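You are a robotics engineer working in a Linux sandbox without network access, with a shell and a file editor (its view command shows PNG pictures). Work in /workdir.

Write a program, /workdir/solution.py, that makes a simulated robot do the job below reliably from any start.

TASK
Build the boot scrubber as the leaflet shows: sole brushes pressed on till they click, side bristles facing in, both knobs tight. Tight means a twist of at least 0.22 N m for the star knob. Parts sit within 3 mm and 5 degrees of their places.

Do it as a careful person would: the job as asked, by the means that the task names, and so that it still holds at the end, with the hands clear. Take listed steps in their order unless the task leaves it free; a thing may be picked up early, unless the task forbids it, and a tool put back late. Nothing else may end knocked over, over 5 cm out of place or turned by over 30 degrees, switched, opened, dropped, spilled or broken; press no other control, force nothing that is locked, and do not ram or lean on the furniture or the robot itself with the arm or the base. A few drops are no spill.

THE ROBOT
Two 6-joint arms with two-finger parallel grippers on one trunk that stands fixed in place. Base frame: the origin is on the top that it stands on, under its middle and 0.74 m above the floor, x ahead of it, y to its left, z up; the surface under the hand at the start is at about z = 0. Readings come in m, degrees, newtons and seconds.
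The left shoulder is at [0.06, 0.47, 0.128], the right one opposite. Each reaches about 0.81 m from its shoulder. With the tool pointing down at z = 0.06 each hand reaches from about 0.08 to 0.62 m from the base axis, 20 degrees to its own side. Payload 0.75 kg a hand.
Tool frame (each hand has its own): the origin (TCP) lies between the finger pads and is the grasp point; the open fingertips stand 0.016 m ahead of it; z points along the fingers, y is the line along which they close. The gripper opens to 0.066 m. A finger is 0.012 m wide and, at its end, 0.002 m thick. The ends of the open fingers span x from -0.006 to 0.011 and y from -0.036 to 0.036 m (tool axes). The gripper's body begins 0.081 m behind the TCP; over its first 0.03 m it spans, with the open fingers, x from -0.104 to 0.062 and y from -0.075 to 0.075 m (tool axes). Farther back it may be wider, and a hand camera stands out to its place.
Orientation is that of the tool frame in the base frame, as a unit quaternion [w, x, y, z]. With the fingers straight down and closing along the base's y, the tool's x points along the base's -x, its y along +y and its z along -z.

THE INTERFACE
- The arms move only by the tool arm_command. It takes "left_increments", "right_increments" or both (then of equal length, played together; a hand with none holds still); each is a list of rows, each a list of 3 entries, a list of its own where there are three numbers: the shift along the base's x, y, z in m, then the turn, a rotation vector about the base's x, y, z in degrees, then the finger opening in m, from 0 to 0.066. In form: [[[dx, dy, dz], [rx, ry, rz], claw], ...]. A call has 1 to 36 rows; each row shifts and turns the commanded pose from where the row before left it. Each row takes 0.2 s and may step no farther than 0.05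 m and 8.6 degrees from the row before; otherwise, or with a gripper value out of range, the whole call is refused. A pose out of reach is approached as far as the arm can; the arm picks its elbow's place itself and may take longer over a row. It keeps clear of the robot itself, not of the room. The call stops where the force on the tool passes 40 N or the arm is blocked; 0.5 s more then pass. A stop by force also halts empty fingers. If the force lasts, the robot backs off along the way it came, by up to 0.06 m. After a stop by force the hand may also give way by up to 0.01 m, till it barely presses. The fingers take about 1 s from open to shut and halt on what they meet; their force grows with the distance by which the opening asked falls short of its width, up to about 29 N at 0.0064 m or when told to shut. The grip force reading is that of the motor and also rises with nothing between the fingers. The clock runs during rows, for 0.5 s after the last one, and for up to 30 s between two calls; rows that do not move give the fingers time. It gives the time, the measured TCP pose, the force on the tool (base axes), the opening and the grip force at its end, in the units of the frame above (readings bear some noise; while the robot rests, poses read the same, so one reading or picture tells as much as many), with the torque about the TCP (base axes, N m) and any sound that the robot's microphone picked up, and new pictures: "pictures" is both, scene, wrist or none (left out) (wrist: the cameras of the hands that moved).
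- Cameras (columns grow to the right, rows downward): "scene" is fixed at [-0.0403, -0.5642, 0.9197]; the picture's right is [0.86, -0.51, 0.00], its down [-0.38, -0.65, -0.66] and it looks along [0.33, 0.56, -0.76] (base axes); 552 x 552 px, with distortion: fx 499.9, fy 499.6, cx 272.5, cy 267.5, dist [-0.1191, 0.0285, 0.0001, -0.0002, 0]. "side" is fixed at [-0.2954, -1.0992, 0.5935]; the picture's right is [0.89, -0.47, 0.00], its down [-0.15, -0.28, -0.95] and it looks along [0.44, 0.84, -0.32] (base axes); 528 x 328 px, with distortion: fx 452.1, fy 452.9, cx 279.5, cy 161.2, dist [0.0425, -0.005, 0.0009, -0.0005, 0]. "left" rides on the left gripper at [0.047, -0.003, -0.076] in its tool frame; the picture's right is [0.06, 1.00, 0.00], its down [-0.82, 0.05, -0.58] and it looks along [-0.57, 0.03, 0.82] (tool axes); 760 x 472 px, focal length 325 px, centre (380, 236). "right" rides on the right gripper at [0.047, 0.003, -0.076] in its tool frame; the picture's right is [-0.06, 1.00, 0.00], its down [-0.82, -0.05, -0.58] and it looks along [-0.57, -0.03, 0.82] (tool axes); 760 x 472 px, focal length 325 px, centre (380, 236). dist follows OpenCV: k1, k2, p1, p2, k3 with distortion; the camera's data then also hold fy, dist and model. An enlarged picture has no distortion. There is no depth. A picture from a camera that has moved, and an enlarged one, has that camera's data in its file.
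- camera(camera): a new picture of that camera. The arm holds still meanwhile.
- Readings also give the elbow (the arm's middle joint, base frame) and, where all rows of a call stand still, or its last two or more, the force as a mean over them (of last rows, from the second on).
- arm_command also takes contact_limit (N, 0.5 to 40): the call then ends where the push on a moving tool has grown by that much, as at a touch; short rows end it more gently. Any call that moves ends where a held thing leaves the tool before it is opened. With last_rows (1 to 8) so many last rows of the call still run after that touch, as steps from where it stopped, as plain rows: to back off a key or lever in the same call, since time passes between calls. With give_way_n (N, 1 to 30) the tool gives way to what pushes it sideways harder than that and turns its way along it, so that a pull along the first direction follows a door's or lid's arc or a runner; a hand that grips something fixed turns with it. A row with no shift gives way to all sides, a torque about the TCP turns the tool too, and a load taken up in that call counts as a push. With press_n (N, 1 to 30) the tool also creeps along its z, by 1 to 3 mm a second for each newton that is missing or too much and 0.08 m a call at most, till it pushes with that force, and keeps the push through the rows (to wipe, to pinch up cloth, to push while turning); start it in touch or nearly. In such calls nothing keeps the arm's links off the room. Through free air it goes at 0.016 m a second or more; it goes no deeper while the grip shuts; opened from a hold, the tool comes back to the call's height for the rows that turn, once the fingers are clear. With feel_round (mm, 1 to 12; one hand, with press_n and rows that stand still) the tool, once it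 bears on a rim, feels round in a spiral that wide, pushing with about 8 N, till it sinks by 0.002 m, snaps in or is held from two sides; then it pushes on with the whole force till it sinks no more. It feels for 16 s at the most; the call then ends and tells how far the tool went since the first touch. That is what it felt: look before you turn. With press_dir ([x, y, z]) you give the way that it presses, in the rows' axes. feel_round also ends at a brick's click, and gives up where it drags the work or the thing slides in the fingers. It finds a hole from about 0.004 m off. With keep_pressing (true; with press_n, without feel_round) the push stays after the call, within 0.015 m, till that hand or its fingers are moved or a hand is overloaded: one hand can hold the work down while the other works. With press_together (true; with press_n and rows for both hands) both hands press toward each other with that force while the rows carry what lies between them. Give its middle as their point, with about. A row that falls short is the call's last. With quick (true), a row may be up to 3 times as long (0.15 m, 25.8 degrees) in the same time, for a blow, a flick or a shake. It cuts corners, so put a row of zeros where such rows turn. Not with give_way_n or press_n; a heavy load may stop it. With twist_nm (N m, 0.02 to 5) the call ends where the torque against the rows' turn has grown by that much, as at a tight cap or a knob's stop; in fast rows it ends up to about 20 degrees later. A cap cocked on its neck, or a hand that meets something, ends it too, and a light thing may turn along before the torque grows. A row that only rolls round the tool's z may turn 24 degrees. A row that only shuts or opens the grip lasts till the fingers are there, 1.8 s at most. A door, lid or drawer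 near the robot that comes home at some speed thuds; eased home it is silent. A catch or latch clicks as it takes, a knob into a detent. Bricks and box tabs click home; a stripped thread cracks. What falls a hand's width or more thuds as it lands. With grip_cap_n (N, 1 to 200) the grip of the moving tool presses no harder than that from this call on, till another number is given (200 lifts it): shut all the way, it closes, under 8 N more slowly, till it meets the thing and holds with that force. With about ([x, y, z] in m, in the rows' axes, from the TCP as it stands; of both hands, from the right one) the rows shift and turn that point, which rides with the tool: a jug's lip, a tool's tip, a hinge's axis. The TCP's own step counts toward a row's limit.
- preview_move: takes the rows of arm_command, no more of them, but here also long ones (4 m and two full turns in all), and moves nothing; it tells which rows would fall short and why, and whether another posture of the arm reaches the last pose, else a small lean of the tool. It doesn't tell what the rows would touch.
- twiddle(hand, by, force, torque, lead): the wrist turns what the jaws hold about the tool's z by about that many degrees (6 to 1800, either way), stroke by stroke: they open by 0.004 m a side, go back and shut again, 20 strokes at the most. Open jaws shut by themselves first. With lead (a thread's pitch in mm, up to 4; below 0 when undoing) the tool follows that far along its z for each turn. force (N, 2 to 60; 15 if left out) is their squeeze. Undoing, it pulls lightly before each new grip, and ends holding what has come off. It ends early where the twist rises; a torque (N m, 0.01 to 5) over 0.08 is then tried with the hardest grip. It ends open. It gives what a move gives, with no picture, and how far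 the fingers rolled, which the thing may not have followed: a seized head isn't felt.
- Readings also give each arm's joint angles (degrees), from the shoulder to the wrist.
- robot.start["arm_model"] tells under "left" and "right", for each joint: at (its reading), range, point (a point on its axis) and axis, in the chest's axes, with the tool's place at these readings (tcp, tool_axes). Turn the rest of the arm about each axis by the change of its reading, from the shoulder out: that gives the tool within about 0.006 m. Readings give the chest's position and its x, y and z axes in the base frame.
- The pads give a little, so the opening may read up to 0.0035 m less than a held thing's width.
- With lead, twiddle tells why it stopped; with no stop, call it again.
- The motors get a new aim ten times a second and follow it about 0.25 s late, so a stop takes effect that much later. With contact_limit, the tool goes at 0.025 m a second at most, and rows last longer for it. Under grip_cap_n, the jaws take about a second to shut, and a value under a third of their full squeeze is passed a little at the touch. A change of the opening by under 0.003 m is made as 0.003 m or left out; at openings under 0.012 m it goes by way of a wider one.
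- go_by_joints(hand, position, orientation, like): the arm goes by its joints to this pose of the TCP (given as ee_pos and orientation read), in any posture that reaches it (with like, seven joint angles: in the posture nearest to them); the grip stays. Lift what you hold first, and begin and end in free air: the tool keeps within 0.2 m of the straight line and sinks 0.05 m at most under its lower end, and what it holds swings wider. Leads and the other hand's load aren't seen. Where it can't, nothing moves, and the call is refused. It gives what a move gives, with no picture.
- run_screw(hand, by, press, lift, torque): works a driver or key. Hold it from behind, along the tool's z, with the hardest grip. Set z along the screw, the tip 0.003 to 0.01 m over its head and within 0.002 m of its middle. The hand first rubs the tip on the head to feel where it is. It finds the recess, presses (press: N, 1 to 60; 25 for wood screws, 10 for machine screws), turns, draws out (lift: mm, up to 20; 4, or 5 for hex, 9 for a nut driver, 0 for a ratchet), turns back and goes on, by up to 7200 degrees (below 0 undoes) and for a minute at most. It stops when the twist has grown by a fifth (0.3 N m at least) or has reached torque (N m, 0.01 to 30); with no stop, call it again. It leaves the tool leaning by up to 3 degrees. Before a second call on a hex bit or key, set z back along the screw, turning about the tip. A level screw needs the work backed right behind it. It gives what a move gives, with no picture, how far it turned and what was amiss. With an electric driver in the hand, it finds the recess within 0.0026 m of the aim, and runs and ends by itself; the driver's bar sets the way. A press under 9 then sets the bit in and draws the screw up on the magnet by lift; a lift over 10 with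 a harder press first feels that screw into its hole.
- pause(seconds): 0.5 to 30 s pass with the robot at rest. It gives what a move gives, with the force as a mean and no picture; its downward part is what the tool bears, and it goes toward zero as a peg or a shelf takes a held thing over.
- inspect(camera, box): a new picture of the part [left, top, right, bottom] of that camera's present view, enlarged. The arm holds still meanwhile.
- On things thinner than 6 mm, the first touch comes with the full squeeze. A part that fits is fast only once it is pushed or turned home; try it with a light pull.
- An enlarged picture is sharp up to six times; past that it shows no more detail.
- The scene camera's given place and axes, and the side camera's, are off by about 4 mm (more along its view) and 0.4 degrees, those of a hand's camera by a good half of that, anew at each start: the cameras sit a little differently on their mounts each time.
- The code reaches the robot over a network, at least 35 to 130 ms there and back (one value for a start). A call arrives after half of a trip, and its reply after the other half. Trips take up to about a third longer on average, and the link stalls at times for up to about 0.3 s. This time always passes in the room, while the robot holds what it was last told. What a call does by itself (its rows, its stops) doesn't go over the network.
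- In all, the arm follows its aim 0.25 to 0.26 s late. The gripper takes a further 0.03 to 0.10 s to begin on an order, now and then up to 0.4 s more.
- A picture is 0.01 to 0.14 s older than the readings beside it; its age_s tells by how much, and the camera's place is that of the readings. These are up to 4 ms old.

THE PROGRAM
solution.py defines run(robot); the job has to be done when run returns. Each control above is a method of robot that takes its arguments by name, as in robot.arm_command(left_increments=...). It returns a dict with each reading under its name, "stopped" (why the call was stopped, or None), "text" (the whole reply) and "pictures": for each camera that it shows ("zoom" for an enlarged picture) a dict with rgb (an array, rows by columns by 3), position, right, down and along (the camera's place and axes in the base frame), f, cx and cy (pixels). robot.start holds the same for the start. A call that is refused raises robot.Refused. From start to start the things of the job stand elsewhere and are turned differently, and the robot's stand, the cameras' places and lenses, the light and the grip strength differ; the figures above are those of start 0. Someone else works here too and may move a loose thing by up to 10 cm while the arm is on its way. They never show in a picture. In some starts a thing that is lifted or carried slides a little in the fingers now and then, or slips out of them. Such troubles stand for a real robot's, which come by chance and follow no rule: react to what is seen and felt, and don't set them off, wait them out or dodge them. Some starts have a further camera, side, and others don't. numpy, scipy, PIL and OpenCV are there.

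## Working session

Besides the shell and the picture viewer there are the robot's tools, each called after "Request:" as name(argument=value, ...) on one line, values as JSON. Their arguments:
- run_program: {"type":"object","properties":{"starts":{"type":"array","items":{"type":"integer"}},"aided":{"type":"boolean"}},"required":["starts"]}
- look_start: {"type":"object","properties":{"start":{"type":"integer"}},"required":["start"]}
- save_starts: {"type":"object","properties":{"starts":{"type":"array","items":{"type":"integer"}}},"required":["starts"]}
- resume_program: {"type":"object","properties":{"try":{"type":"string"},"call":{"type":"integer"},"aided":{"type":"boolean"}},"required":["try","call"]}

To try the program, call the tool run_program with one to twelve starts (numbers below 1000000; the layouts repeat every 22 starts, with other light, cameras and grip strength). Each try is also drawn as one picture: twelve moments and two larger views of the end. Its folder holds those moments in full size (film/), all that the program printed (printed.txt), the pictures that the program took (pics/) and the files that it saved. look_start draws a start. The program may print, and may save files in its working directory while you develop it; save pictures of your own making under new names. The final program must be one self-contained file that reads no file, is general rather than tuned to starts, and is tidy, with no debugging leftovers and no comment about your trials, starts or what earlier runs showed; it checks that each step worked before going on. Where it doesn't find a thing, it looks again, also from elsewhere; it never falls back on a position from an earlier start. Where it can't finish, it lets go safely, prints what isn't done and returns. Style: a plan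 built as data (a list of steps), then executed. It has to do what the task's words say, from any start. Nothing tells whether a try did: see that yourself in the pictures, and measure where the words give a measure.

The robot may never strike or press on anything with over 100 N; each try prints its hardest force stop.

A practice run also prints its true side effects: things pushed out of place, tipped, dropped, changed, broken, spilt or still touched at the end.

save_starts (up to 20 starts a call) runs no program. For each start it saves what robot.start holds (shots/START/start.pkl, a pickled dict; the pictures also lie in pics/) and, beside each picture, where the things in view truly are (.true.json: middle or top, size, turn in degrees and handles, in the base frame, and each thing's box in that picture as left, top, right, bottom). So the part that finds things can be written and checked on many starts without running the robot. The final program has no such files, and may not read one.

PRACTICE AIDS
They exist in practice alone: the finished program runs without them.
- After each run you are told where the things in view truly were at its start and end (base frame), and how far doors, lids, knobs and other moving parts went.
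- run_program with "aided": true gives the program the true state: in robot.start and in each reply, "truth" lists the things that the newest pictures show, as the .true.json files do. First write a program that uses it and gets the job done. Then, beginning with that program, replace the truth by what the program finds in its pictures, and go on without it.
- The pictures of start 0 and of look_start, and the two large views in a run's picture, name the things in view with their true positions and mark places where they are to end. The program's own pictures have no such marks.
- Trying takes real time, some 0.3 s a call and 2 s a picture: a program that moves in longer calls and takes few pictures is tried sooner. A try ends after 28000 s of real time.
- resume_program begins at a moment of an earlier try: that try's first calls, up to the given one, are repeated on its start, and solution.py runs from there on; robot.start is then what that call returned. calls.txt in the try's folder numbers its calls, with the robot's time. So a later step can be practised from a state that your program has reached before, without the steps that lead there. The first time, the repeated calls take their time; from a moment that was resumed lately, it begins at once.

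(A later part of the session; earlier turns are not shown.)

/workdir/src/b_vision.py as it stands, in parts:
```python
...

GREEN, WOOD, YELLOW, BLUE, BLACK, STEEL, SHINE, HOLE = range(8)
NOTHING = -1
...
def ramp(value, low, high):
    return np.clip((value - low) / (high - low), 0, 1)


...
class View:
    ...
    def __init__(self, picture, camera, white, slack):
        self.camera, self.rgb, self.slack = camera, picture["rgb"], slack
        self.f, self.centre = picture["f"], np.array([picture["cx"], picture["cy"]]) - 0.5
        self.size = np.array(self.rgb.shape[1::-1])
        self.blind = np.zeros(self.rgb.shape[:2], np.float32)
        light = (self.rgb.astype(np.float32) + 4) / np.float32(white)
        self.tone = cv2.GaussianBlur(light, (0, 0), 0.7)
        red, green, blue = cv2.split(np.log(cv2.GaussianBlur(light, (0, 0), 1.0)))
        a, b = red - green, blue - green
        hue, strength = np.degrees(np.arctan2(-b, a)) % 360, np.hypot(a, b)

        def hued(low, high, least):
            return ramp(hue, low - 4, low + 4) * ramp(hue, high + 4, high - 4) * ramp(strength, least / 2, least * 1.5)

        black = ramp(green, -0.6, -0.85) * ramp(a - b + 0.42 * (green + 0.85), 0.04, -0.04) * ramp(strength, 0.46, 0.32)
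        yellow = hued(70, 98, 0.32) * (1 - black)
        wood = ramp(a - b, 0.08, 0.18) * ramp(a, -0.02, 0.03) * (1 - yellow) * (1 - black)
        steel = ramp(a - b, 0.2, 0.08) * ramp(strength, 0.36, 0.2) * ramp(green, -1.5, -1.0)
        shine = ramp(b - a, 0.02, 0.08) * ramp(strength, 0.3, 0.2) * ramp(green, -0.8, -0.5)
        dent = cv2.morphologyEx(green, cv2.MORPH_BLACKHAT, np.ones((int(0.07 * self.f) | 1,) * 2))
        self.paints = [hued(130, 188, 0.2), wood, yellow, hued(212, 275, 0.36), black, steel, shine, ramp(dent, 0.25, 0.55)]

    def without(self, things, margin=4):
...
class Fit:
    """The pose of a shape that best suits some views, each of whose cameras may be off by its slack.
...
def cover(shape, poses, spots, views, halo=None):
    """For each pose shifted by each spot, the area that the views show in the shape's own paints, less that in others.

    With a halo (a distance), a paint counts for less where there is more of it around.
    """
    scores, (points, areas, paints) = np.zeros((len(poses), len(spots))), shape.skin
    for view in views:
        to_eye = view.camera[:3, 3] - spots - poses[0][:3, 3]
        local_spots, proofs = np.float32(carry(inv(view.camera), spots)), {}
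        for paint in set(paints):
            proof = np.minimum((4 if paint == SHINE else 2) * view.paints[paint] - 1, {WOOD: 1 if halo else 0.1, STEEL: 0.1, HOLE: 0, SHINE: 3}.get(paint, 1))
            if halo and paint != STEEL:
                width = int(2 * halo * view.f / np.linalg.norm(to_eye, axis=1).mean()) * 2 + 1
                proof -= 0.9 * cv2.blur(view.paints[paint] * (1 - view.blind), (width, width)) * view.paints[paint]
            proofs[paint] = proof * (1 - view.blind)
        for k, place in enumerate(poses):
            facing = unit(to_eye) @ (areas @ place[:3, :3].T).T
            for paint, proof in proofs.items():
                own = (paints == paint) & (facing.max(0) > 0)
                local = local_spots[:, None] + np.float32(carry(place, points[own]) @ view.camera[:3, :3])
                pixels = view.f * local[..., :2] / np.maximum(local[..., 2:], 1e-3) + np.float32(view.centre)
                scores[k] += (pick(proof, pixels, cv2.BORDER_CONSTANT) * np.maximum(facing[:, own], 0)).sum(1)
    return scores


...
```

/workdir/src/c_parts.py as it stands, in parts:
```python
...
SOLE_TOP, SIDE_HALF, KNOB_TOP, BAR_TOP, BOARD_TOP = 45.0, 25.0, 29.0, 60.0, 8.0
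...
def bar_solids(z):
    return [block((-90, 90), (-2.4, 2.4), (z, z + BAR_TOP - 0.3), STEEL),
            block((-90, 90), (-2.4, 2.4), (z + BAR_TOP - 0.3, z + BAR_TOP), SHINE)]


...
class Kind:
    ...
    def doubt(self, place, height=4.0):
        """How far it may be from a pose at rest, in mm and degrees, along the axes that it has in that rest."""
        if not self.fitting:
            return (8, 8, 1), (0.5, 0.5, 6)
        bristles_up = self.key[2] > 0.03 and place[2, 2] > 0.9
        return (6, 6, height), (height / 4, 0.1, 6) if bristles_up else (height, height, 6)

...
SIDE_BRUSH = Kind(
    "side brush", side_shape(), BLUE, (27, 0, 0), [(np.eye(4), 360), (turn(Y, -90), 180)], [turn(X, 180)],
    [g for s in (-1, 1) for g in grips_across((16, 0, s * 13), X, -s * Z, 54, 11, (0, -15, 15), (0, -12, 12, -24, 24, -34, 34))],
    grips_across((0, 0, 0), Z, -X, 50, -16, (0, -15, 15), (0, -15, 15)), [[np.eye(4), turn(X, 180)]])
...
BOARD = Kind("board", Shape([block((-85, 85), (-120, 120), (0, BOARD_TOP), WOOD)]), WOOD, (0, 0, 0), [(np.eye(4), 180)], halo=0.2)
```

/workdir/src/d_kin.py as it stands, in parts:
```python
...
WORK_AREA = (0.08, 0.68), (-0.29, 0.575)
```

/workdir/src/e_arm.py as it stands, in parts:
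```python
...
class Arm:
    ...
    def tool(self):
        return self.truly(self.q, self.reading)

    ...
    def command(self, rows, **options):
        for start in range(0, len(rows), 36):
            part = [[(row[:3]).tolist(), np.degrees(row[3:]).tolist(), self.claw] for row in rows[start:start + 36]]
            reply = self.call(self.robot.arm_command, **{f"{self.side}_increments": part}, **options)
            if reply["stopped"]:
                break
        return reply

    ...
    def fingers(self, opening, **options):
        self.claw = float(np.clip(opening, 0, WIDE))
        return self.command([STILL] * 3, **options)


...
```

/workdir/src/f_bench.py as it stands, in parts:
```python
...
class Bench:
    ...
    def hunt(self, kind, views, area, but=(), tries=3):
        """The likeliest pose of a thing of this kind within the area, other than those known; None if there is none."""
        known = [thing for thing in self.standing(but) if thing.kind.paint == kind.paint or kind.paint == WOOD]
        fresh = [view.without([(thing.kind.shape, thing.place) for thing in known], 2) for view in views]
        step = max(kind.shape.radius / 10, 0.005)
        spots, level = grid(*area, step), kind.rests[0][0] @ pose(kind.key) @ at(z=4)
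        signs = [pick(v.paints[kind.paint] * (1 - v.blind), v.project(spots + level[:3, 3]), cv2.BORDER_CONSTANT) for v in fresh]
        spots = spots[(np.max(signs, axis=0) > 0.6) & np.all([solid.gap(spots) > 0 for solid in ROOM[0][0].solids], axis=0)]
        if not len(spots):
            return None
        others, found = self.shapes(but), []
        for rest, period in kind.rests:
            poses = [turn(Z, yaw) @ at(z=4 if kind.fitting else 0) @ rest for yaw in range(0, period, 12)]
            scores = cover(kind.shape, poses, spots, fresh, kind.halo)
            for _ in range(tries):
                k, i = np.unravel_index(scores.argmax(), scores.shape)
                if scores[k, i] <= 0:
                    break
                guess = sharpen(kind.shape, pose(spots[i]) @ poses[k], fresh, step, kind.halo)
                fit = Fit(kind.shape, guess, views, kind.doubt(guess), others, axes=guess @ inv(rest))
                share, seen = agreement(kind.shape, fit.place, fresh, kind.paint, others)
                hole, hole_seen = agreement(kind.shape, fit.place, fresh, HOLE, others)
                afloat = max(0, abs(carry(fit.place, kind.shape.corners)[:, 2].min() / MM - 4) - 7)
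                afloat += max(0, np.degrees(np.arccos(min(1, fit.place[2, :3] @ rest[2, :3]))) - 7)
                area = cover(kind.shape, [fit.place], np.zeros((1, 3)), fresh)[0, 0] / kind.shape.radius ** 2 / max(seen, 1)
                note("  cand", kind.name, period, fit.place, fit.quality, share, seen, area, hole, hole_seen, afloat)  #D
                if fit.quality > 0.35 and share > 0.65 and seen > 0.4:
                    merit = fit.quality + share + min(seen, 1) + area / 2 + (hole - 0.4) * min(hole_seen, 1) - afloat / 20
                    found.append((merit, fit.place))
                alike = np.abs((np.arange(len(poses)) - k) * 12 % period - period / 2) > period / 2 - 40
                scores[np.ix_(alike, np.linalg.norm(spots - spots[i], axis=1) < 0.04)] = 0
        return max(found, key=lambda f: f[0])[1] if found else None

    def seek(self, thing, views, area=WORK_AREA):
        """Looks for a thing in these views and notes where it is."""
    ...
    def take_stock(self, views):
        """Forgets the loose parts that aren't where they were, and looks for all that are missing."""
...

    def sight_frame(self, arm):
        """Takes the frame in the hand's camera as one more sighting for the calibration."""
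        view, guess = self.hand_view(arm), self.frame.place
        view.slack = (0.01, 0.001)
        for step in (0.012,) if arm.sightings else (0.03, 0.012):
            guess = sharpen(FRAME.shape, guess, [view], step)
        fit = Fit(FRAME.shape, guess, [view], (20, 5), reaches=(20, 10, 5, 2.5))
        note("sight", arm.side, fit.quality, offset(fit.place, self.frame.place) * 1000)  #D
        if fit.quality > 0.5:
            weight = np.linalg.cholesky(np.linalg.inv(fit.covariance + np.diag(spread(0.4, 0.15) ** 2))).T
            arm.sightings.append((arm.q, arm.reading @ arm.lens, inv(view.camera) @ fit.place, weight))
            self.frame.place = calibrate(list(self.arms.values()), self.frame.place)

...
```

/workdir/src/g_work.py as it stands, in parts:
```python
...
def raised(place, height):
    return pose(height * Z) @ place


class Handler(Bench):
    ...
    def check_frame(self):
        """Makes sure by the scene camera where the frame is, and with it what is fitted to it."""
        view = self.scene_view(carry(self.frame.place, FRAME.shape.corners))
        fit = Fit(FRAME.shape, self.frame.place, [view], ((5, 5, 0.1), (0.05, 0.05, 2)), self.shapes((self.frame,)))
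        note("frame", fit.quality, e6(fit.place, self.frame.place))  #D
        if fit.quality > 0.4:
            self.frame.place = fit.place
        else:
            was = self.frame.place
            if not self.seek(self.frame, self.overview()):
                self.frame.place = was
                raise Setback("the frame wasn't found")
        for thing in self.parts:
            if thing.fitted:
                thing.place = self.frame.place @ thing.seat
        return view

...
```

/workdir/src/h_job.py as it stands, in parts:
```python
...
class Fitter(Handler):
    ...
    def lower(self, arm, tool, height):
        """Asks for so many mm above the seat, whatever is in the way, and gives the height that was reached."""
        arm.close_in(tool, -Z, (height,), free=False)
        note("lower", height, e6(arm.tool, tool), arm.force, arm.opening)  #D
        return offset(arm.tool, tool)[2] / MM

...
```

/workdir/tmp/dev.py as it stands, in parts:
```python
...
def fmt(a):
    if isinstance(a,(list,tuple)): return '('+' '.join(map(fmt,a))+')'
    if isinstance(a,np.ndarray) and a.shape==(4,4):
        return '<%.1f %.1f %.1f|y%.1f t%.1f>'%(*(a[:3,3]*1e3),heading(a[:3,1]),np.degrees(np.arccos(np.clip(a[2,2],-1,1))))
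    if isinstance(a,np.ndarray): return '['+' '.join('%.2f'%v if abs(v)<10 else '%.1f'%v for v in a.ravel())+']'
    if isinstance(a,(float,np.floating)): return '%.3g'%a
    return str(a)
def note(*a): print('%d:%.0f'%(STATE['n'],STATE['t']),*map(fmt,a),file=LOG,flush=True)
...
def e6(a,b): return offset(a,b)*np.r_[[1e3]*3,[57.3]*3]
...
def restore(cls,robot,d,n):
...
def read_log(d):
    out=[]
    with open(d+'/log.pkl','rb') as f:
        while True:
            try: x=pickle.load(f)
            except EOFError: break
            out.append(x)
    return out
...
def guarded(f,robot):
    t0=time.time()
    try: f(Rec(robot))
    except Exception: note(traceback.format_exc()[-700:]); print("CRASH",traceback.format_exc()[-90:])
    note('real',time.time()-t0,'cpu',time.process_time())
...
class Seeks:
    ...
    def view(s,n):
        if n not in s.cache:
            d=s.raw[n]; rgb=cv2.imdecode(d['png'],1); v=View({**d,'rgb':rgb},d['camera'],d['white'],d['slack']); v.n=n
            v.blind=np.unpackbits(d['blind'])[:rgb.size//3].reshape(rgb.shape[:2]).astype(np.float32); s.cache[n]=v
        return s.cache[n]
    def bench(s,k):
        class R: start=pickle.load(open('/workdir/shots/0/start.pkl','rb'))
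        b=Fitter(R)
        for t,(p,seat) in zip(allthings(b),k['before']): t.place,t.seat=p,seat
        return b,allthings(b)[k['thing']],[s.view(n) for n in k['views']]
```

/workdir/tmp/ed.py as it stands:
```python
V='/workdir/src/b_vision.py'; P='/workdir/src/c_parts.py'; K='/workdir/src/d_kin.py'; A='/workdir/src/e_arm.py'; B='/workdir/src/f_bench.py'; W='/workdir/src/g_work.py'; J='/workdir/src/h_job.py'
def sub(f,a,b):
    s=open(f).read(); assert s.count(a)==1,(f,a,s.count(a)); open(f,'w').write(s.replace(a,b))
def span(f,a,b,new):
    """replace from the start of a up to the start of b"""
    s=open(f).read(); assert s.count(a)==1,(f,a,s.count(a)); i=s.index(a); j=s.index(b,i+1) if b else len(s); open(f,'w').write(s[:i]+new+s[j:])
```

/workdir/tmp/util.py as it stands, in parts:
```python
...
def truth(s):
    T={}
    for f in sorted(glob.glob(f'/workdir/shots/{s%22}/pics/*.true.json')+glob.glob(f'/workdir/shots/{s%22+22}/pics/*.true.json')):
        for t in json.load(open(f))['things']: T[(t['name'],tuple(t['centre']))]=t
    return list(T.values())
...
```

View /workdir/tmp/a.jpg

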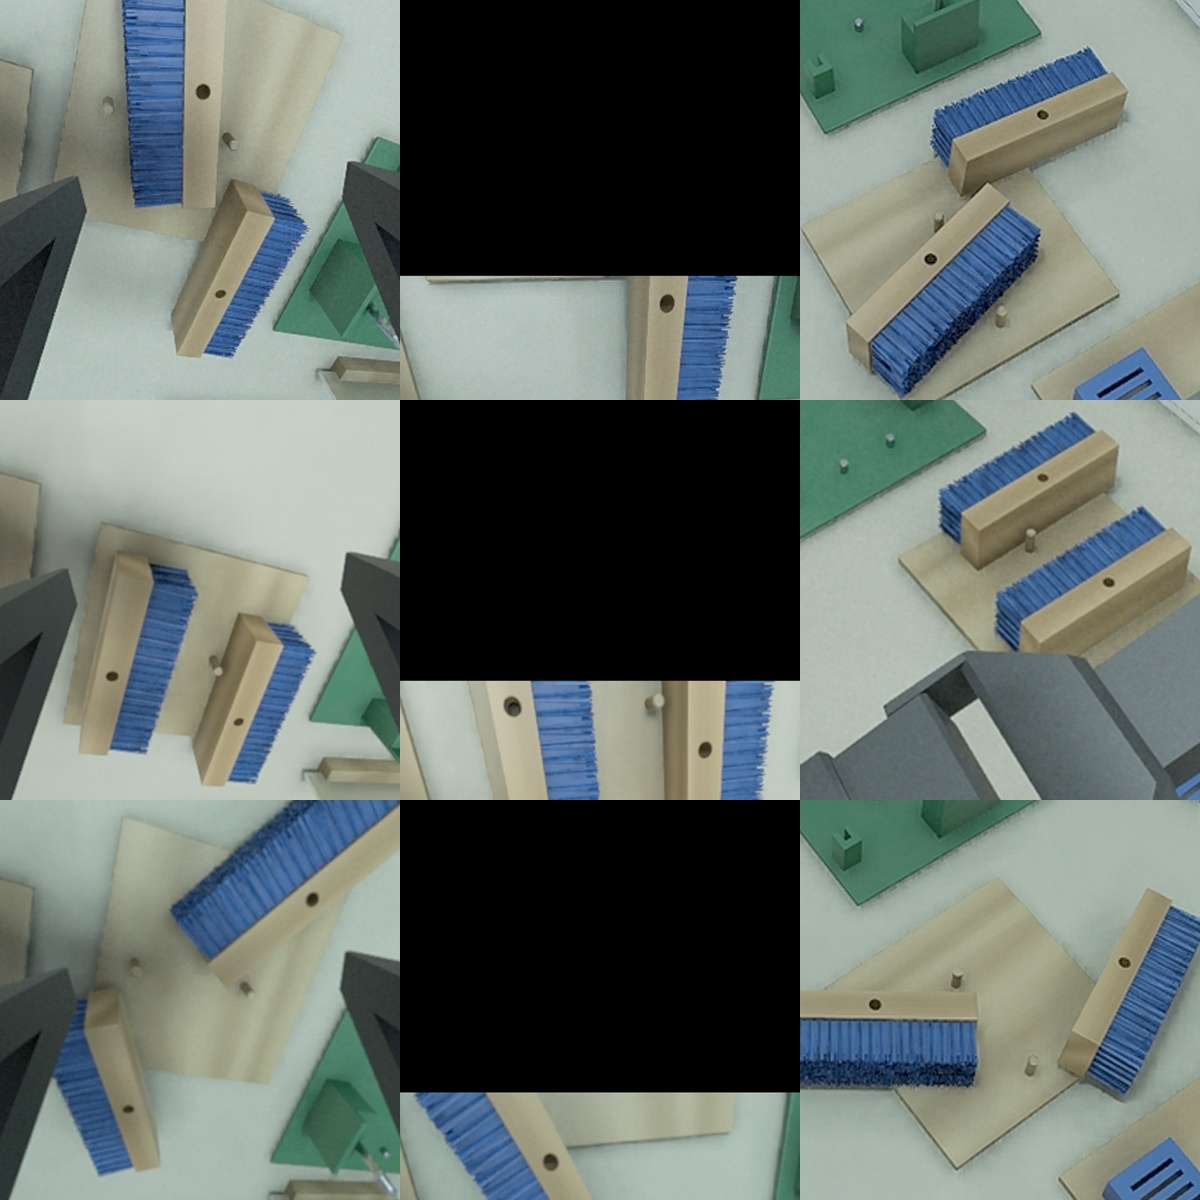

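```bash
cd /workdir; cat > tmp/e4.py <<'E'
import sys; sys.path.insert(0,'/workdir/tmp')
from ed import *
sub(V,'GREEN, WOOD, YELLOW, BLUE, BLACK, STEEL, SHINE, HOLE = range(8)','GREEN, WOOD, YELLOW, BLUE, BLACK, STEEL, SHINE, HOLE, GLOSS = range(9)')
sub(V,'black, steel, shine, ramp(dent, 0.25, 0.55)]','black, steel, shine,\n                       ramp(dent, 0.25, 0.55), np.minimum(steel + wood, 1)]')
sub(V,'''            proof = np.minimum((4 if paint == SHINE else 2) * view.paints[paint] - 1, {WOOD: 1 if halo else 0.1, STEEL: 0.1, HOLE: 0, SHINE: 3}.get(paint, 1))
            if halo and paint != STEEL:''','''            most = {WOOD: 1 if halo else 0.1, STEEL: 0.1, GLOSS: 0, HOLE: 0, SHINE: 3}.get(paint, 1)
            proof = np.minimum((4 if paint == SHINE else 2) * view.paints[paint] - 1, most)
            if halo and most > 0.1:''')
sub(P,'(z, z + BAR_TOP - 0.3), STEEL)','(z, z + BAR_TOP - 0.3), GLOSS)')
sub(B,'''                fit = Fit(kind.shape, guess, views, kind.doubt(guess), others, axes=guess @ inv(rest))
''','''                reaches = (25, 10, 5, 2.5) if kind is BOARD else (10, 5, 2.5, 1.2)
                fit = Fit(kind.shape, guess, views, kind.doubt(guess), others, reaches, guess @ inv(rest))
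''')
sub(B,'merit = fit.quality + share + min(seen, 1) + area / 2 + (hole - 0.4) * min(hole_seen, 1) - afloat / 20','merit = 2.5 * fit.quality + share + min(seen, 1) + area / 2 + (hole - 0.5) * min(hole_seen, 1) / 2 - afloat / 15')
span(B,'''        for thing in self.parts:
            if thing.place is None:
                self.seek(thing, views)''','    def sight_frame','''        for thing in (*self.parts[:-1], self.board, self.parts[-1]):
            if thing.place is None:
                self.seek(thing, views, (WORK_AREA[0], (self.frame.place[1, 3] + 0.1, WORK_AREA[1][1])) if thing is self.board else WORK_AREA)

''')
sub(B,'''thing.kind.paint == kind.paint or kind.paint == WOOD]
''','''thing.kind.paint == kind.paint or kind.paint == WOOD]
''')
E
python tmp/e4.py; cat > tmp/t32.py <<'E'
import sys; sys.path.insert(0,'/workdir/tmp')
from dev import *
verbose='-v' in sys.argv
def tr(s,th):
    T=[t for t in truth(s) if th.kind.name in t['name']]
    if th.place is None: return 'NONE',np.zeros(3)
    if not T: return '?',np.zeros(3)
    t=min(T,key=lambda t:np.linalg.norm(t['centre']-th.middle)); e=(th.middle-t['centre'])*1e3
    tilt=np.degrees(np.arccos(np.clip(th.place[2,2],-1,1))); dt=min(abs(tilt-t.get('tilt',0)),abs(180-tilt-t.get('tilt',0)) if th.kind is SIDE_BRUSH else 999)
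    return ('TILT%d/%d'%(tilt,t.get('tilt',0)) if dt>8 else ''),e
for d in [a for a in sys.argv[1:] if 'start' in a]:
    S=Seeks(d); s=int(d.split('start')[1]); k=[k for k in S.seeks if k['thing']==3][0]
    b,th,Vs=S.bench(k); lib.note=note if verbose else (lambda *a:None)
    t0=time.time(); b.take_stock(Vs); R=[(t,*tr(s,t)) for t in b.parts+[b.board]]; m=np.median([r[2] for r in R],axis=0)
    print(d,'%.0fs'%(time.time()-t0),'gauge',fmt(m),'worst %.1f'%max(np.linalg.norm(r[2]-m) for r in R if r[2].any()),[(t.kind.name,w,fmt(e)) for t,w,e in R if w or np.linalg.norm(e-m)>8])
E
(python tmp/t32.py 013_start5 019_start13 019_start5 & python tmp/t32.py 019_start0 013_start14; wait)
```

```text
019_start0 28s gauge [0.75 -3.16 -3.75] worst 7.1 []
013_start14 24s gauge [8.46 -0.87 -1.62] worst 2.6 []
013_start5 28s gauge [2.60 2.57 -1.66] worst 4.4 []
019_start13 20s gauge [-1.10 2.92 -1.08] worst 6.1 []
019_start5 21s gauge [2.35 3.01 -1.95] worst 4.2 []
```

Request:
run_program(starts=[0,5,13])

```text
start 0: the program ran to its end; ended at 1135 s after 327 calls; force stops 0; side effects: none; picture: runs/020_start0/film.png
truly, at the start (base frame, m): scrubber frame middle [0.295, 0.108, 0.061], turned -92.0 degrees; mud bar middle [0.443, 0.147, 0.038], turned -89.0 degrees; blue side brush middle [0.326, -0.104, 0.032], turned -91.0 degrees; blue side brush middle [0.194, -0.197, 0.033], turned 106.0 degrees; black sole brush middle [0.284, 0.353, 0.031], turned -94.0 degrees; yellow sole brush middle [0.364, 0.505, 0.017], turned 84.0 degrees; black sole brush middle [0.288, 0.417, 0.031], turned -94.0 degrees; star knob middle [0.276, 0.293, 0.023], turned -114.0 degrees; star knob middle [0.548, 0.401, 0.015], turned 140.0 degrees; sole brush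 board middle [0.324, 0.35, 0.004], turned -94.0 degrees; yellow glove cap middle [0.4, -0.385, 0.036], turned -90.0 degrees; blower unit middle [0.316, -0.6, 0.043], turned -90.0 degrees; blue filter cover middle [0.26, -0.348, 0.022], turned -90.0 degrees; orange boot nozzle middle [0.383, -0.311, 0.048], turned -90.0 degrees; short tube middle [0.475, -0.385, 0.052], turned -90.0 degrees; long tube middle [0.475, -0.311, 0.082], turned -90.0 degrees
truly, at the end (base frame, m): scrubber frame middle [0.295, 0.108, 0.061], turned -92.0 degrees; mud bar middle [0.207, 0.111, 0.038], turned -92.0 degrees; blue side brush middle [0.311, 0.024, 0.085], turned -92.0 degrees; blue side brush middle [0.315, 0.192, 0.085], turned 90.0 degrees; black sole brush middle [0.314, 0.158, 0.031], turned -91.0 degrees; yellow sole brush middle [0.367, 0.548, 0.023], turned -87.0 degrees; black sole brush middle [0.311, 0.058, 0.031], turned -92.0 degrees; star knob middle [0.31, 0.008, 0.13], turned 55.0 degrees; star knob middle [0.315, 0.208, 0.124], turned 69.0 degrees; sole brush board middle [0.324, 0.35, 0.004], turned -94.0 degrees; blower unit middle [0.316, -0.6, 0.043], turned -90.0 degrees; yellow glove cap middle [0.4, -0.385, 0.036], turned -90.0 degrees; blue filter cover middle [0.26, -0.348, 0.022], turned -90.0 degrees; orange boot nozzle middle [0.383, -0.311, 0.048], turned -90.0 degrees; short tube middle [0.475, -0.385, 0.052], turned -90.0 degrees; bar holder middle [0.442, 0.147, 0.011], turned -89.0 degrees
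failed 0

start 5: the program ran to its end; ended at 1258 s after 396 calls; force stops 0; side effects: none; picture: runs/020_start5/film.png
truly, at the start (base frame, m): scrubber frame middle [0.28, 0.112, 0.061], turned -89.0 degrees; mud bar middle [0.478, 0.145, 0.038], turned -93.0 degrees; blue side brush middle [0.266, -0.102, 0.033], turned -100.0 degrees; blue side brush middle [0.251, -0.189, 0.033], turned -100.0 degrees; black sole brush middle [0.29, 0.355, 0.031], turned -90.0 degrees; yellow sole brush middle [0.29, 0.291, 0.031], turned -90.0 degrees; black sole brush middle [0.276, 0.447, 0.024], turned 103.0 degrees; star knob middle [0.404, 0.413, 0.023], turned 113.0 degrees; star knob middle [0.499, 0.492, 0.015], turned -62.0 degrees; sole brush board middle [0.33, 0.355, 0.004], turned -90.0 degrees; yellow glove cap middle [0.4, -0.385, 0.036], turned -90.0 degrees; blower unit middle [0.316, -0.6, 0.043], turned -90.0 degrees; blue filter cover middle [0.26, -0.348, 0.022], turned -90.0 degrees; orange boot nozzle middle [0.383, -0.311, 0.048], turned -90.0 degrees; short tube middle [0.475, -0.385, 0.052], turned -90.0 degrees; long tube middle [0.475, -0.311, 0.082], turned -90.0 degrees
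truly, at the end (base frame, m): scrubber frame middle [0.28, 0.113, 0.061], turned -89.0 degrees; mud bar middle [0.192, 0.112, 0.038], turned -89.0 degrees; blue side brush middle [0.299, 0.029, 0.085], turned -88.0 degrees; blue side brush middle [0.296, 0.197, 0.085], turned 91.0 degrees; black sole brush middle [0.297, 0.163, 0.031], turned -89.0 degrees; yellow sole brush middle [0.298, 0.113, 0.031], turned -89.0 degrees; black sole brush middle [0.299, 0.063, 0.031], turned 91.0 degrees; star knob middle [0.3, 0.013, 0.124], turned 71.0 degrees; star knob middle [0.295, 0.213, 0.125], turned -153.0 degrees; sole brush board middle [0.33, 0.355, 0.004], turned -90.0 degrees; blower unit middle [0.316, -0.6, 0.043], turned -90.0 degrees; yellow glove cap middle [0.4, -0.385, 0.036], turned -90.0 degrees; blue filter cover middle [0.26, -0.348, 0.022], turned -90.0 degrees; orange boot nozzle middle [0.383, -0.311, 0.048], turned -90.0 degrees; short tube middle [0.475, -0.385, 0.052], turned -90.0 degrees; cover board middle [0.36, -0.348, 0.012], turned -90.0 degrees

start 13: the program ran to its end; ended at 791 s after 361 calls; force stops 0; side effects: none; picture: runs/020_start13/film.png
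truly, at the start (base frame, m): scrubber frame middle [0.241, 0.103, 0.061], turned -178.0 degrees; mud bar middle [0.441, 0.121, 0.038], turned -87.0 degrees; blue side brush middle [0.345, -0.088, 0.033], turned -88.0 degrees; blue side brush middle [0.319, -0.196, 0.033], turned -90.0 degrees; black sole brush middle [0.351, 0.328, 0.025], turned 81.0 degrees; yellow sole brush middle [0.272, 0.264, 0.031], turned -89.0 degrees; black sole brush middle [0.28, 0.487, 0.017], turned -63.0 degrees; star knob middle [0.512, 0.342, 0.015], turned 9.0 degrees; star knob middle [0.397, 0.406, 0.023], turned -7.0 degrees; sole brush board middle [0.311, 0.328, 0.004], turned -89.0 degrees; yellow glove cap middle [0.4, -0.385, 0.036], turned -90.0 degrees; blower unit middle [0.316, -0.6, 0.043], turned -90.0 degrees; blue filter cover middle [0.26, -0.348, 0.022], turned -90.0 degrees; orange boot nozzle middle [0.383, -0.311, 0.048], turned -90.0 degrees; short tube middle [0.475, -0.385, 0.052], turned -90.0 degrees; long tube middle [0.475, -0.311, 0.082], turned -90.0 degrees
truly, at the end (base frame, m): scrubber frame middle [0.24, 0.104, 0.061], turned -178.0 degrees; mud bar middle [0.235, 0.191, 0.055], turned -178.0 degrees; blue side brush middle [0.325, 0.089, 0.085], turned 2.0 degrees; blue side brush middle [0.157, 0.082, 0.085], turned -178.0 degrees; black sole brush middle [0.191, 0.084, 0.031], turned 2.0 degrees; yellow sole brush middle [0.241, 0.086, 0.031], turned -178.0 degrees; black sole brush middle [0.291, 0.088, 0.031], turned 2.0 degrees; star knob middle [0.512, 0.342, 0.015], turned 9.0 degrees; star knob middle [0.398, 0.406, 0.023], turned -7.0 degrees; sole brush board middle [0.312, 0.328, 0.004], turned -89.0 degrees; blower unit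 middle [0.316, -0.6, 0.043], turned -90.0 degrees; yellow glove cap middle [0.4, -0.385, 0.036], turned -90.0 degrees; blue filter cover middle [0.26, -0.348, 0.022], turned -90.0 degrees; orange boot nozzle middle [0.383, -0.311, 0.048], turned -90.0 degrees; short tube middle [0.475, -0.385, 0.052], turned -90.0 degrees; cover board middle [0.36, -0.348, 0.012], turned -90.0 degrees
CRASH seat)[:3, 3] - self.right.linkage.shoulder))
ValueError: max() iterable argument is empty
```

```bash
cd /workdir; cat > tmp/brief.sh <<'E'
#!/bin/bash
# brief.sh dir pattern
grep -E "$2" /workdir/runs/$1/dbg.txt | grep -v cand | sed 's/stopped in row [0-9]* (\(left\|right\) hand): //g; s/; the commanded pose is now the measured one//g' | cut -c1-${3:-150}
E
chmod +x tmp/brief.sh; for s in 0 5 13; do echo == $s; tmp/brief.sh 020_start$s "KEPT.*seat|SETBACK|press|Error|real|twid" 130; done
```

```text
== 0
75:188 SETBACK the yellow sole brush has moved
83:198 SETBACK there is no way to get hold of the yellow sole brush
91:237 SETBACK there is no way to get hold of the yellow sole brush
108:298 KEPT 1 seat step
117:314 press 16 [-0.19 -0.08 -0.05 -0.14 -0.32 -0.03] [-0.20 -0.10 15.2] (snap)
135:351 KEPT 2 seat step
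144:368 press 16 [0.01 -0.23 0.14 -0.25 -0.23 -0.12] [-1.50 -0.20 15.2] ()
145:371 press 30 [0.64 -0.39 -4.54 -1.02 -1.20 -0.15] [-3.60 4.80 20.8] (snap)
164:412 KEPT 3 seat step
215:533 KEPT 4 seat step
251:627 KEPT 5 seat step
284:698 KEPT 6 seat step
293:791    ! twiddle None fingers rolled: 940.0 | strokes: 6 (fingers rolled strokes)
293:791 twiddled [0.40 0.45 8.83 0.12 0.45 -36.2] [0.20 0.50 -0.50] 0.0537
294:855    ! twiddle None fingers rolled: 900.0 | strokes: 6 (fingers rolled strokes)
294:855 twiddled [1.70 0.84 7.23 0.21 0.48 -33.9] [-0.90 0.40 0.50] 0.0539
295:893    ! twiddle the twist at the wrist rose to the torque asked for fingers rolled: 314.0 | strokes: 4 | stopped: the twist a
295:893 twiddled [0.88 0.23 5.94 1.11 0.48 39.2] [0.30 -0.90 -0.50] 0.0541
312:930 KEPT 7 seat step
321:1025    ! twiddle None fingers rolled: 242.0 | strokes: 4 (fingers rolled strokes)
321:1025 twiddled [-0.78 0.35 13.4 -0.45 -0.08 -81.8] [3.30 -5.20 0.70] 0.0658
322:1061    ! twiddle the force on the tool changed by as much as was asked stopped: the force on the tool changed by as much as w
322:1061 twiddled [-0.91 0.19 -11.1 -0.28 -0.94 -81.9] [-1.70 2.90 -0.80] 0.0658
323:1121    ! twiddle None fingers rolled: 281.0 | strokes: 6 (fingers rolled strokes)
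323:1121 twiddled [0.50 -0.35 4.01 -0.81 -1.17 -58.2] [-1.30 2.50 -0.80] 0.0525
327:1135 real 1.02e+03 cpu 194
== 5
62:162 SETBACK the left arm was stopped: the held thing left the tool
79:202 KEPT 0 seat step
88:219 press 16 [-0.27 -0.15 1.13 -0.77 -0.43 -0.30] [-1.90 1.80 15.9] ()
89:222 press 30 [0.19 0.06 -4.38 -1.64 -0.97 -0.12] [0.70 -0.30 21.9] (snap)
107:259 KEPT 1 seat step
116:275 press 16 [0.02 -0.66 0.59 -0.25 -0.23 -0.02] [0.00 0.40 14.2] ()
117:278 press 30 [0.65 -0.21 -3.88 -0.92 -0.40 0.03] [1.10 -1.10 16.9] (snap)
155:357 KEPT 2 seat step
164:376 press 16 [0.50 -0.20 0.61 -0.69 -0.27 -0.04] [-0.60 1.10 16.1] ()
165:378 press 30 [0.79 0.32 -4.25 -1.43 -1.13 -0.07] [-3.90 4.00 21.5] (snap)
184:419 KEPT 3 seat step
291:672 KEPT 4 seat step
322:733 KEPT 5 seat step
354:799 KEPT 6 seat step
363:894    ! twiddle None fingers rolled: 950.0 | strokes: 6 (fingers rolled strokes)
363:894 twiddled [-1.47 0.05 10.4 -2.56 -1.29 -44.5] [0.40 -0.60 1.20] 0.0529
364:958    ! twiddle None fingers rolled: 900.0 | strokes: 6 (fingers rolled strokes)
364:958 twiddled [-1.17 0.35 9.38 -2.40 -1.22 -41.6] [1.60 -0.40 0.10] 0.054
365:1000    ! twiddle the grip shut on nothing fingers rolled: 314.0 | strokes: 3 | stopped: the grip shut on nothing (fingers rol
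365:1000 twiddled [1.71 0.43 13.1 4.24 1.88 48.3] [-0.40 -0.10 0.30] 0
382:1035 KEPT 7 seat step
391:1127    ! twiddle None fingers rolled: 790.0 | strokes: 5 (fingers rolled strokes)
391:1127 twiddled [-2.44 1.57 8.44 -10.2 -0.60 109.6] [-0.90 1.90 -0.10] 0.0657
392:1198    ! twiddle None fingers rolled: 900.0 | strokes: 6 (fingers rolled strokes)
392:1198 twiddled [0.92 1.11 -5.70 -10.5 -0.99 112.7] [-0.50 -0.60 0.70] 0.0659
393:1249    ! twiddle the twist at the wrist rose to the torque asked for fingers rolled: 487.0 | strokes: 5 | stopped: the twist 
393:1249 twiddled [1.96 0.42 -13.1 8.13 -0.76 -141.6] [-1.50 2.40 0.20] 0.0538
396:1258 real 1.04e+03 cpu 117
== 13
64:166 KEPT 0 seat step
73:183 press 16 [-0.24 -0.25 0.14 -0.50 -0.26 0.04] [-0.20 -0.60 15.6] (snap)
127:322 KEPT 1 seat step
127:322 SETBACK there is no clear way
154:367 KEPT 1 seat step
154:367 SETBACK there is no clear way
181:412 KEPT 1 seat step
190:431 press 16 [-0.03 -1.06 0.85 -0.62 -0.08 0.08] [-0.50 0.70 15.4] ()
191:433 press 30 [0.07 -2.20 -3.18 -1.96 -0.72 0.15] [-3.20 3.80 29.1] ()
192:436 press 30 [0.07 -2.20 -3.18 -1.96 -0.72 0.15] [-1.40 3.90 30.5] ()
193:438 press 30 [-0.11 -1.78 -3.71 -2.11 -0.89 0.17] [0.50 2.70 28.2] (snap)
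212:486 SETBACK the left arm was stopped: the held thing left the tool
249:572 KEPT 2 seat step
258:587 press 16 [0.10 -0.32 0.27 -0.56 -0.23 -0.13] [-0.50 3.60 17.1] ()
259:589 press 30 [-0.29 -0.48 -2.20 -2.24 -0.72 0.02] [-1.60 2.60 24.5] (snap)
277:624 KEPT 3 seat step
307:687 KEPT 4 seat step
324:723 SETBACK there is no clear way
341:757 KEPT 4 seat step
ValueError: max() iterable argument is empty
361:791 real 681 cpu 133
```

```bash
cd /workdir; awk -F: '$1>=284' runs/020_start0/dbg.txt | grep -vE "cand|seek|plan|frame" | sed 's/stopped in row [0-9]* (\(left\|right\) hand): //g; s/; the commanded pose is now the measured one//g'| cut -c1-330; python - <<'E'
import sys; sys.path.insert(0,'/workdir/tmp')
from dev import *
L=read_log('/workdir/runs/020_start0'); print(L[295][2]['text'])
E
```

```text
284:698 lifted 0.0345 [1.20 0.50 -2.20]
284:698 KEPT 6 seat step
287:702 line_up (0.891 0.794) [0.90 0.69 0.25 0.13 0.04 -0.14] (0.834 0.705) [0.65 -0.48 -0.31 0.27 0.50 0.22]
290:707 KEPT tool
291:709 lower 7 [-0.03 -0.04 8.39 -0.30 0.10 -0.03] [0.40 0.00 8.70] 0.0345
292:726    ! arm_command None the left tool went since the first touch: [-0.0001, 0.0, -0.0014] (the left tool went since the first touch)
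292:726 felt [0.06 0.06 6.88 0.22 -0.84 0.06] [8.30 -4.70 8.80] 0.0345
293:791    ! twiddle None fingers rolled: 940.0 | strokes: 6 (fingers rolled strokes)
293:791 twiddled [0.40 0.45 8.83 0.12 0.45 -36.2] [0.20 0.50 -0.50] 0.0537
294:855    ! twiddle None fingers rolled: 900.0 | strokes: 6 (fingers rolled strokes)
294:855 twiddled [1.70 0.84 7.23 0.21 0.48 -33.9] [-0.90 0.40 0.50] 0.0539
295:893    ! twiddle the twist at the wrist rose to the torque asked for fingers rolled: 314.0 | strokes: 4 | stopped: the twist at the wrist rose to the torque asked for (fingers rolled strokes)
295:893 twiddled [0.88 0.23 5.94 1.11 0.48 39.2] [0.30 -0.90 -0.50] 0.0541
296:895 let go [0.61 1.49 6.44 1.23 0.56 39.1] [-0.80 0.40 0.20] ()
298:902 KEPT 7 step
305:913 ground 0.00757 [4.46 4.48 4.49 4.54] <277.1 290.8 7.8|y95.7 t2.0>
307:920 pre <276.9 290.2 7.1|y95.6 t1.9> (0.798 0.713 0.866) [-0.26 -0.63 -0.64 -0.02 -0.15 -0.13]
310:926 at grip [0.41 -0.75 -0.73 -3.96 2.31 -0.07] [0.00 0.10 1.30]
311:928 shut 0.0345 0.036 [0.80 -0.70 2.70] [-1.41 0.24 -0.11 -0.04 0.09 -0.15]
312:930 lifted 0.0345 [-0.30 0.30 -2.80]
312:930 KEPT 7 seat step
315:935 line_up (0.384 0.855) [-2.48 0.25 -0.85 0.24 -0.22 0.20] (0.873 0.706) [0.98 -0.11 -0.06 -0.37 0.34 -0.07]
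318:940 KEPT tool
319:941 lower 7 [0.42 0.25 9.32 -0.43 -0.28 0.05] [3.40 -7.30 3.70] 0.0345
320:958    ! arm_command None the left tool went since the first touch: [0.0, 0.0003, -0.0023] (the left tool went since the first touch)
320:958 felt [0.23 0.44 6.85 -2.51 -1.75 3.13] [3.30 -0.90 15.5] 0.0345
321:1025    ! twiddle None fingers rolled: 242.0 | strokes: 4 (fingers rolled strokes)
321:1025 twiddled [-0.78 0.35 13.4 -0.45 -0.08 -81.8] [3.30 -5.20 0.70] 0.0658
322:1061    ! twiddle the force on the tool changed by as much as was asked stopped: the force on the tool changed by as much as was asked | fingers rolled: 0.0 | strokes: 0 (fingers rolled strokes)
322:1061 twiddled [-0.91 0.19 -11.1 -0.28 -0.94 -81.9] [-1.70 2.90 -0.80] 0.0658
323:1121    ! twiddle None fingers rolled: 281.0 | strokes: 6 (fingers rolled strokes)
323:1121 twiddled [0.50 -0.35 4.01 -0.81 -1.17 -58.2] [-1.30 2.50 -0.80] 0.0525
324:1122 let go [-1.47 -1.87 2.70 -0.73 -1.36 -58.1] [0.60 -2.30 0.10] ()
327:1135 real 1.02e+03 cpu 194
time: 893.4
left_ee_pos: [0.3153, 0.2112, 0.1483]
left_orientation: [-0.013, 0.843, 0.537, -0.017]
left_ft_force: [0.3, -0.9, -0.5]
left_mean force: [0.16, -0.03, 0.82]
left_moment: [0.05, 0.03, -0.03]
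left_opening: 0.0541
left_grasp_force: 0.1
left_joint angles: [44.6, 3.9, 0.0, 100.7, 1.5, 77.3, -70.8]
left_elbow: [0.117, 0.414, 0.4231]
right_ee_pos: [0.2802, -0.489, 0.3367]
right_orientation: [0.037, -0.001, 0.999, 0.037]
right_ft_force: [-0.3, -1.1, -1.4]
right_mean force: [0.0, -0.06, -0.1]
right_moment: [-0.01, -0.03, 0.0]
right_opening: 0.0648
right_grasp_force: 0.0
right_joint angles: [-9.3, -24.6, 0.0, 93.1, 5.0, 108.0, -7.8]
right_elbow: [-0.0101, -0.4591, 0.426]
chest position: [0.0002, 0.0001, 0.1279]
chest axes: [[1.0, 0.0, 0.0], [0.0, 1.0, 0.0], [0.0, 0.0, 1.0]]
fingers rolled: 314.0
strokes: 4
stopped: the twist at the wrist rose to the torque asked for
```

View /workdir/runs/020_start5/film.png

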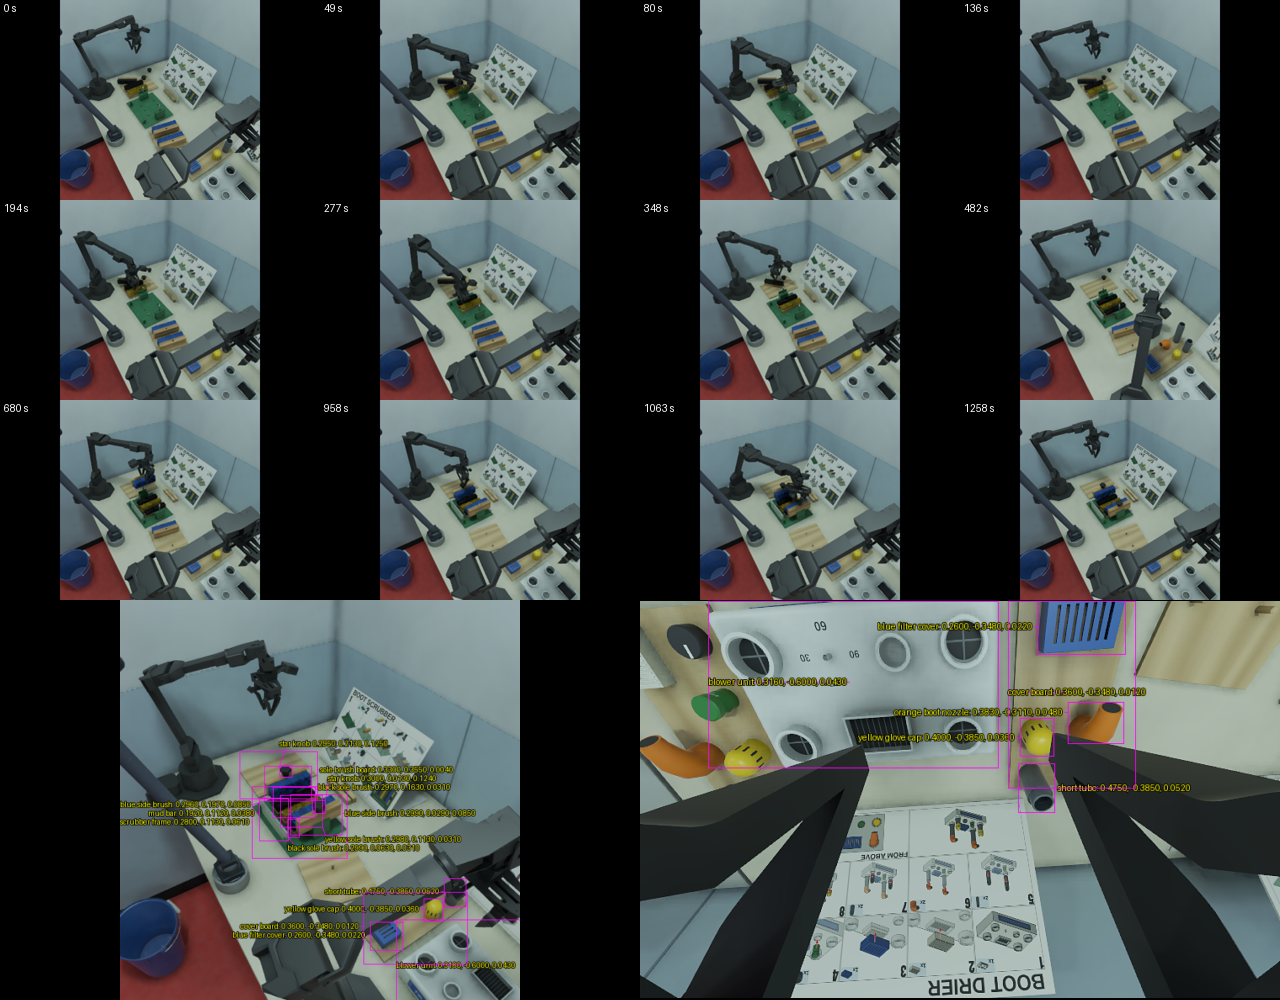

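```bash
cd /workdir; cat > solution.py <<'E'
import sys; sys.path.insert(0,'/workdir/tmp')
from dev import *
def roll(arm,deg,pace,**o):
    n=int(np.ceil(abs(deg)/pace)); d=np.zeros(6); d[5]=deg
    axis=arm.linkage.tool(arm.aim)[:3,2]*arm.linkage.mirror
    arm.aim=arm.aim+d
    return arm.command([np.r_[0,0,0,axis*np.radians(deg/n)]]*n+[STILL]*2,**o)
def job(robot):
    b,m=restore(Fitter,robot,'020_start0',290)
    arm=b.left; tool=raised(m['tool'],.0012); cw=arm.linkage.mirror
    def rep(w): note(w,'%.1f %.1f'%(arm.q[5],arm.aim[5]),e6(arm.tool,tool)[:5],arm.force,'M',np.array(arm.reply['left_moment']),arm.opening,arm.sounds,(arm.reply['stopped'] or '')[:80])
    b.lower(arm,tool,3); rep('low')
    for k in range(12):
        room=165-cw*arm.q[5]
        r=roll(arm,cw*min(room,270),8,twist_nm=.1); rep('stroke')
        if r['stopped']: break
        arm.fingers(.052)
        back=min(240,(165+cw*arm.q[5])//60*60)
        roll(arm,-cw*back,24)
        if k in(1,3):
            t=arm.tool; t[:3,3]=tool[:3,3]+(.002 if k==1 else 0)*Z; arm.go(t,.005)
        arm.fingers(0)
    for k in range(14):
        roll(arm,cw*2,2); rep('step')
        if abs(arm.reply['left_moment'][2])>.9 or arm.sounds: break
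    arm.fingers(.052); arm.go(raised(arm.tool,.05))
def run(robot): guarded(job,robot)
E
```

```text
(no output)
```

Request:
resume_program(try="020_start0", call=290)

```text
start 0: the program ran to its end; ended at 874 s after 56 calls; force stops 0; side effects: none; picture: runs/021_start0/film.png
truly, at the start (base frame, m): scrubber frame middle [0.295, 0.108, 0.061], turned -92.0 degrees; mud bar middle [0.443, 0.147, 0.038], turned -89.0 degrees; blue side brush middle [0.326, -0.104, 0.032], turned -91.0 degrees; blue side brush middle [0.194, -0.197, 0.033], turned 106.0 degrees; black sole brush middle [0.284, 0.353, 0.031], turned -94.0 degrees; yellow sole brush middle [0.364, 0.505, 0.017], turned 84.0 degrees; black sole brush middle [0.288, 0.417, 0.031], turned -94.0 degrees; star knob middle [0.276, 0.293, 0.023], turned -114.0 degrees; star knob middle [0.548, 0.401, 0.015], turned 140.0 degrees; sole brush board middle [0.324, 0.35, 0.004], turned -94.0 degrees; yellow glove cap middle [0.4, -0.385, 0.036], turned -90.0 degrees; blower unit middle [0.316, -0.6, 0.043], turned -90.0 degrees; blue filter cover middle [0.26, -0.348, 0.022], turned -90.0 degrees; orange boot nozzle middle [0.383, -0.311, 0.048], turned -90.0 degrees; short tube middle [0.475, -0.385, 0.052], turned -90.0 degrees; long tube middle [0.475, -0.311, 0.082], turned -90.0 degrees
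truly, at the end (base frame, m): scrubber frame middle [0.295, 0.109, 0.061], turned -91.0 degrees; mud bar middle [0.207, 0.111, 0.038], turned -91.0 degrees; blue side brush middle [0.311, 0.024, 0.085], turned -92.0 degrees; blue side brush middle [0.315, 0.192, 0.085], turned 90.0 degrees; black sole brush middle [0.314, 0.158, 0.031], turned -91.0 degrees; yellow sole brush middle [0.367, 0.548, 0.023], turned -87.0 degrees; black sole brush middle [0.312, 0.058, 0.031], turned -91.0 degrees; star knob middle [0.276, 0.293, 0.023], turned -114.0 degrees; star knob middle [0.315, 0.208, 0.124], turned 67.0 degrees; bar holder middle [0.442, 0.147, 0.011], turned -89.0 degrees; sole brush board middle [0.324, 0.35, 0.004], turned -94.0 degrees; blower unit middle [0.316, -0.6, 0.043], turned -90.0 degrees; leaflet middle [0.615, 0.101, 0.133], turned -91.0 degrees; yellow glove cap middle [0.4, -0.385, 0.036], turned -90.0 degrees; blue filter cover middle [0.26, -0.348, 0.022], turned -90.0 degrees; orange boot nozzle middle [0.383, -0.311, 0.048], turned -90.0 degrees
```

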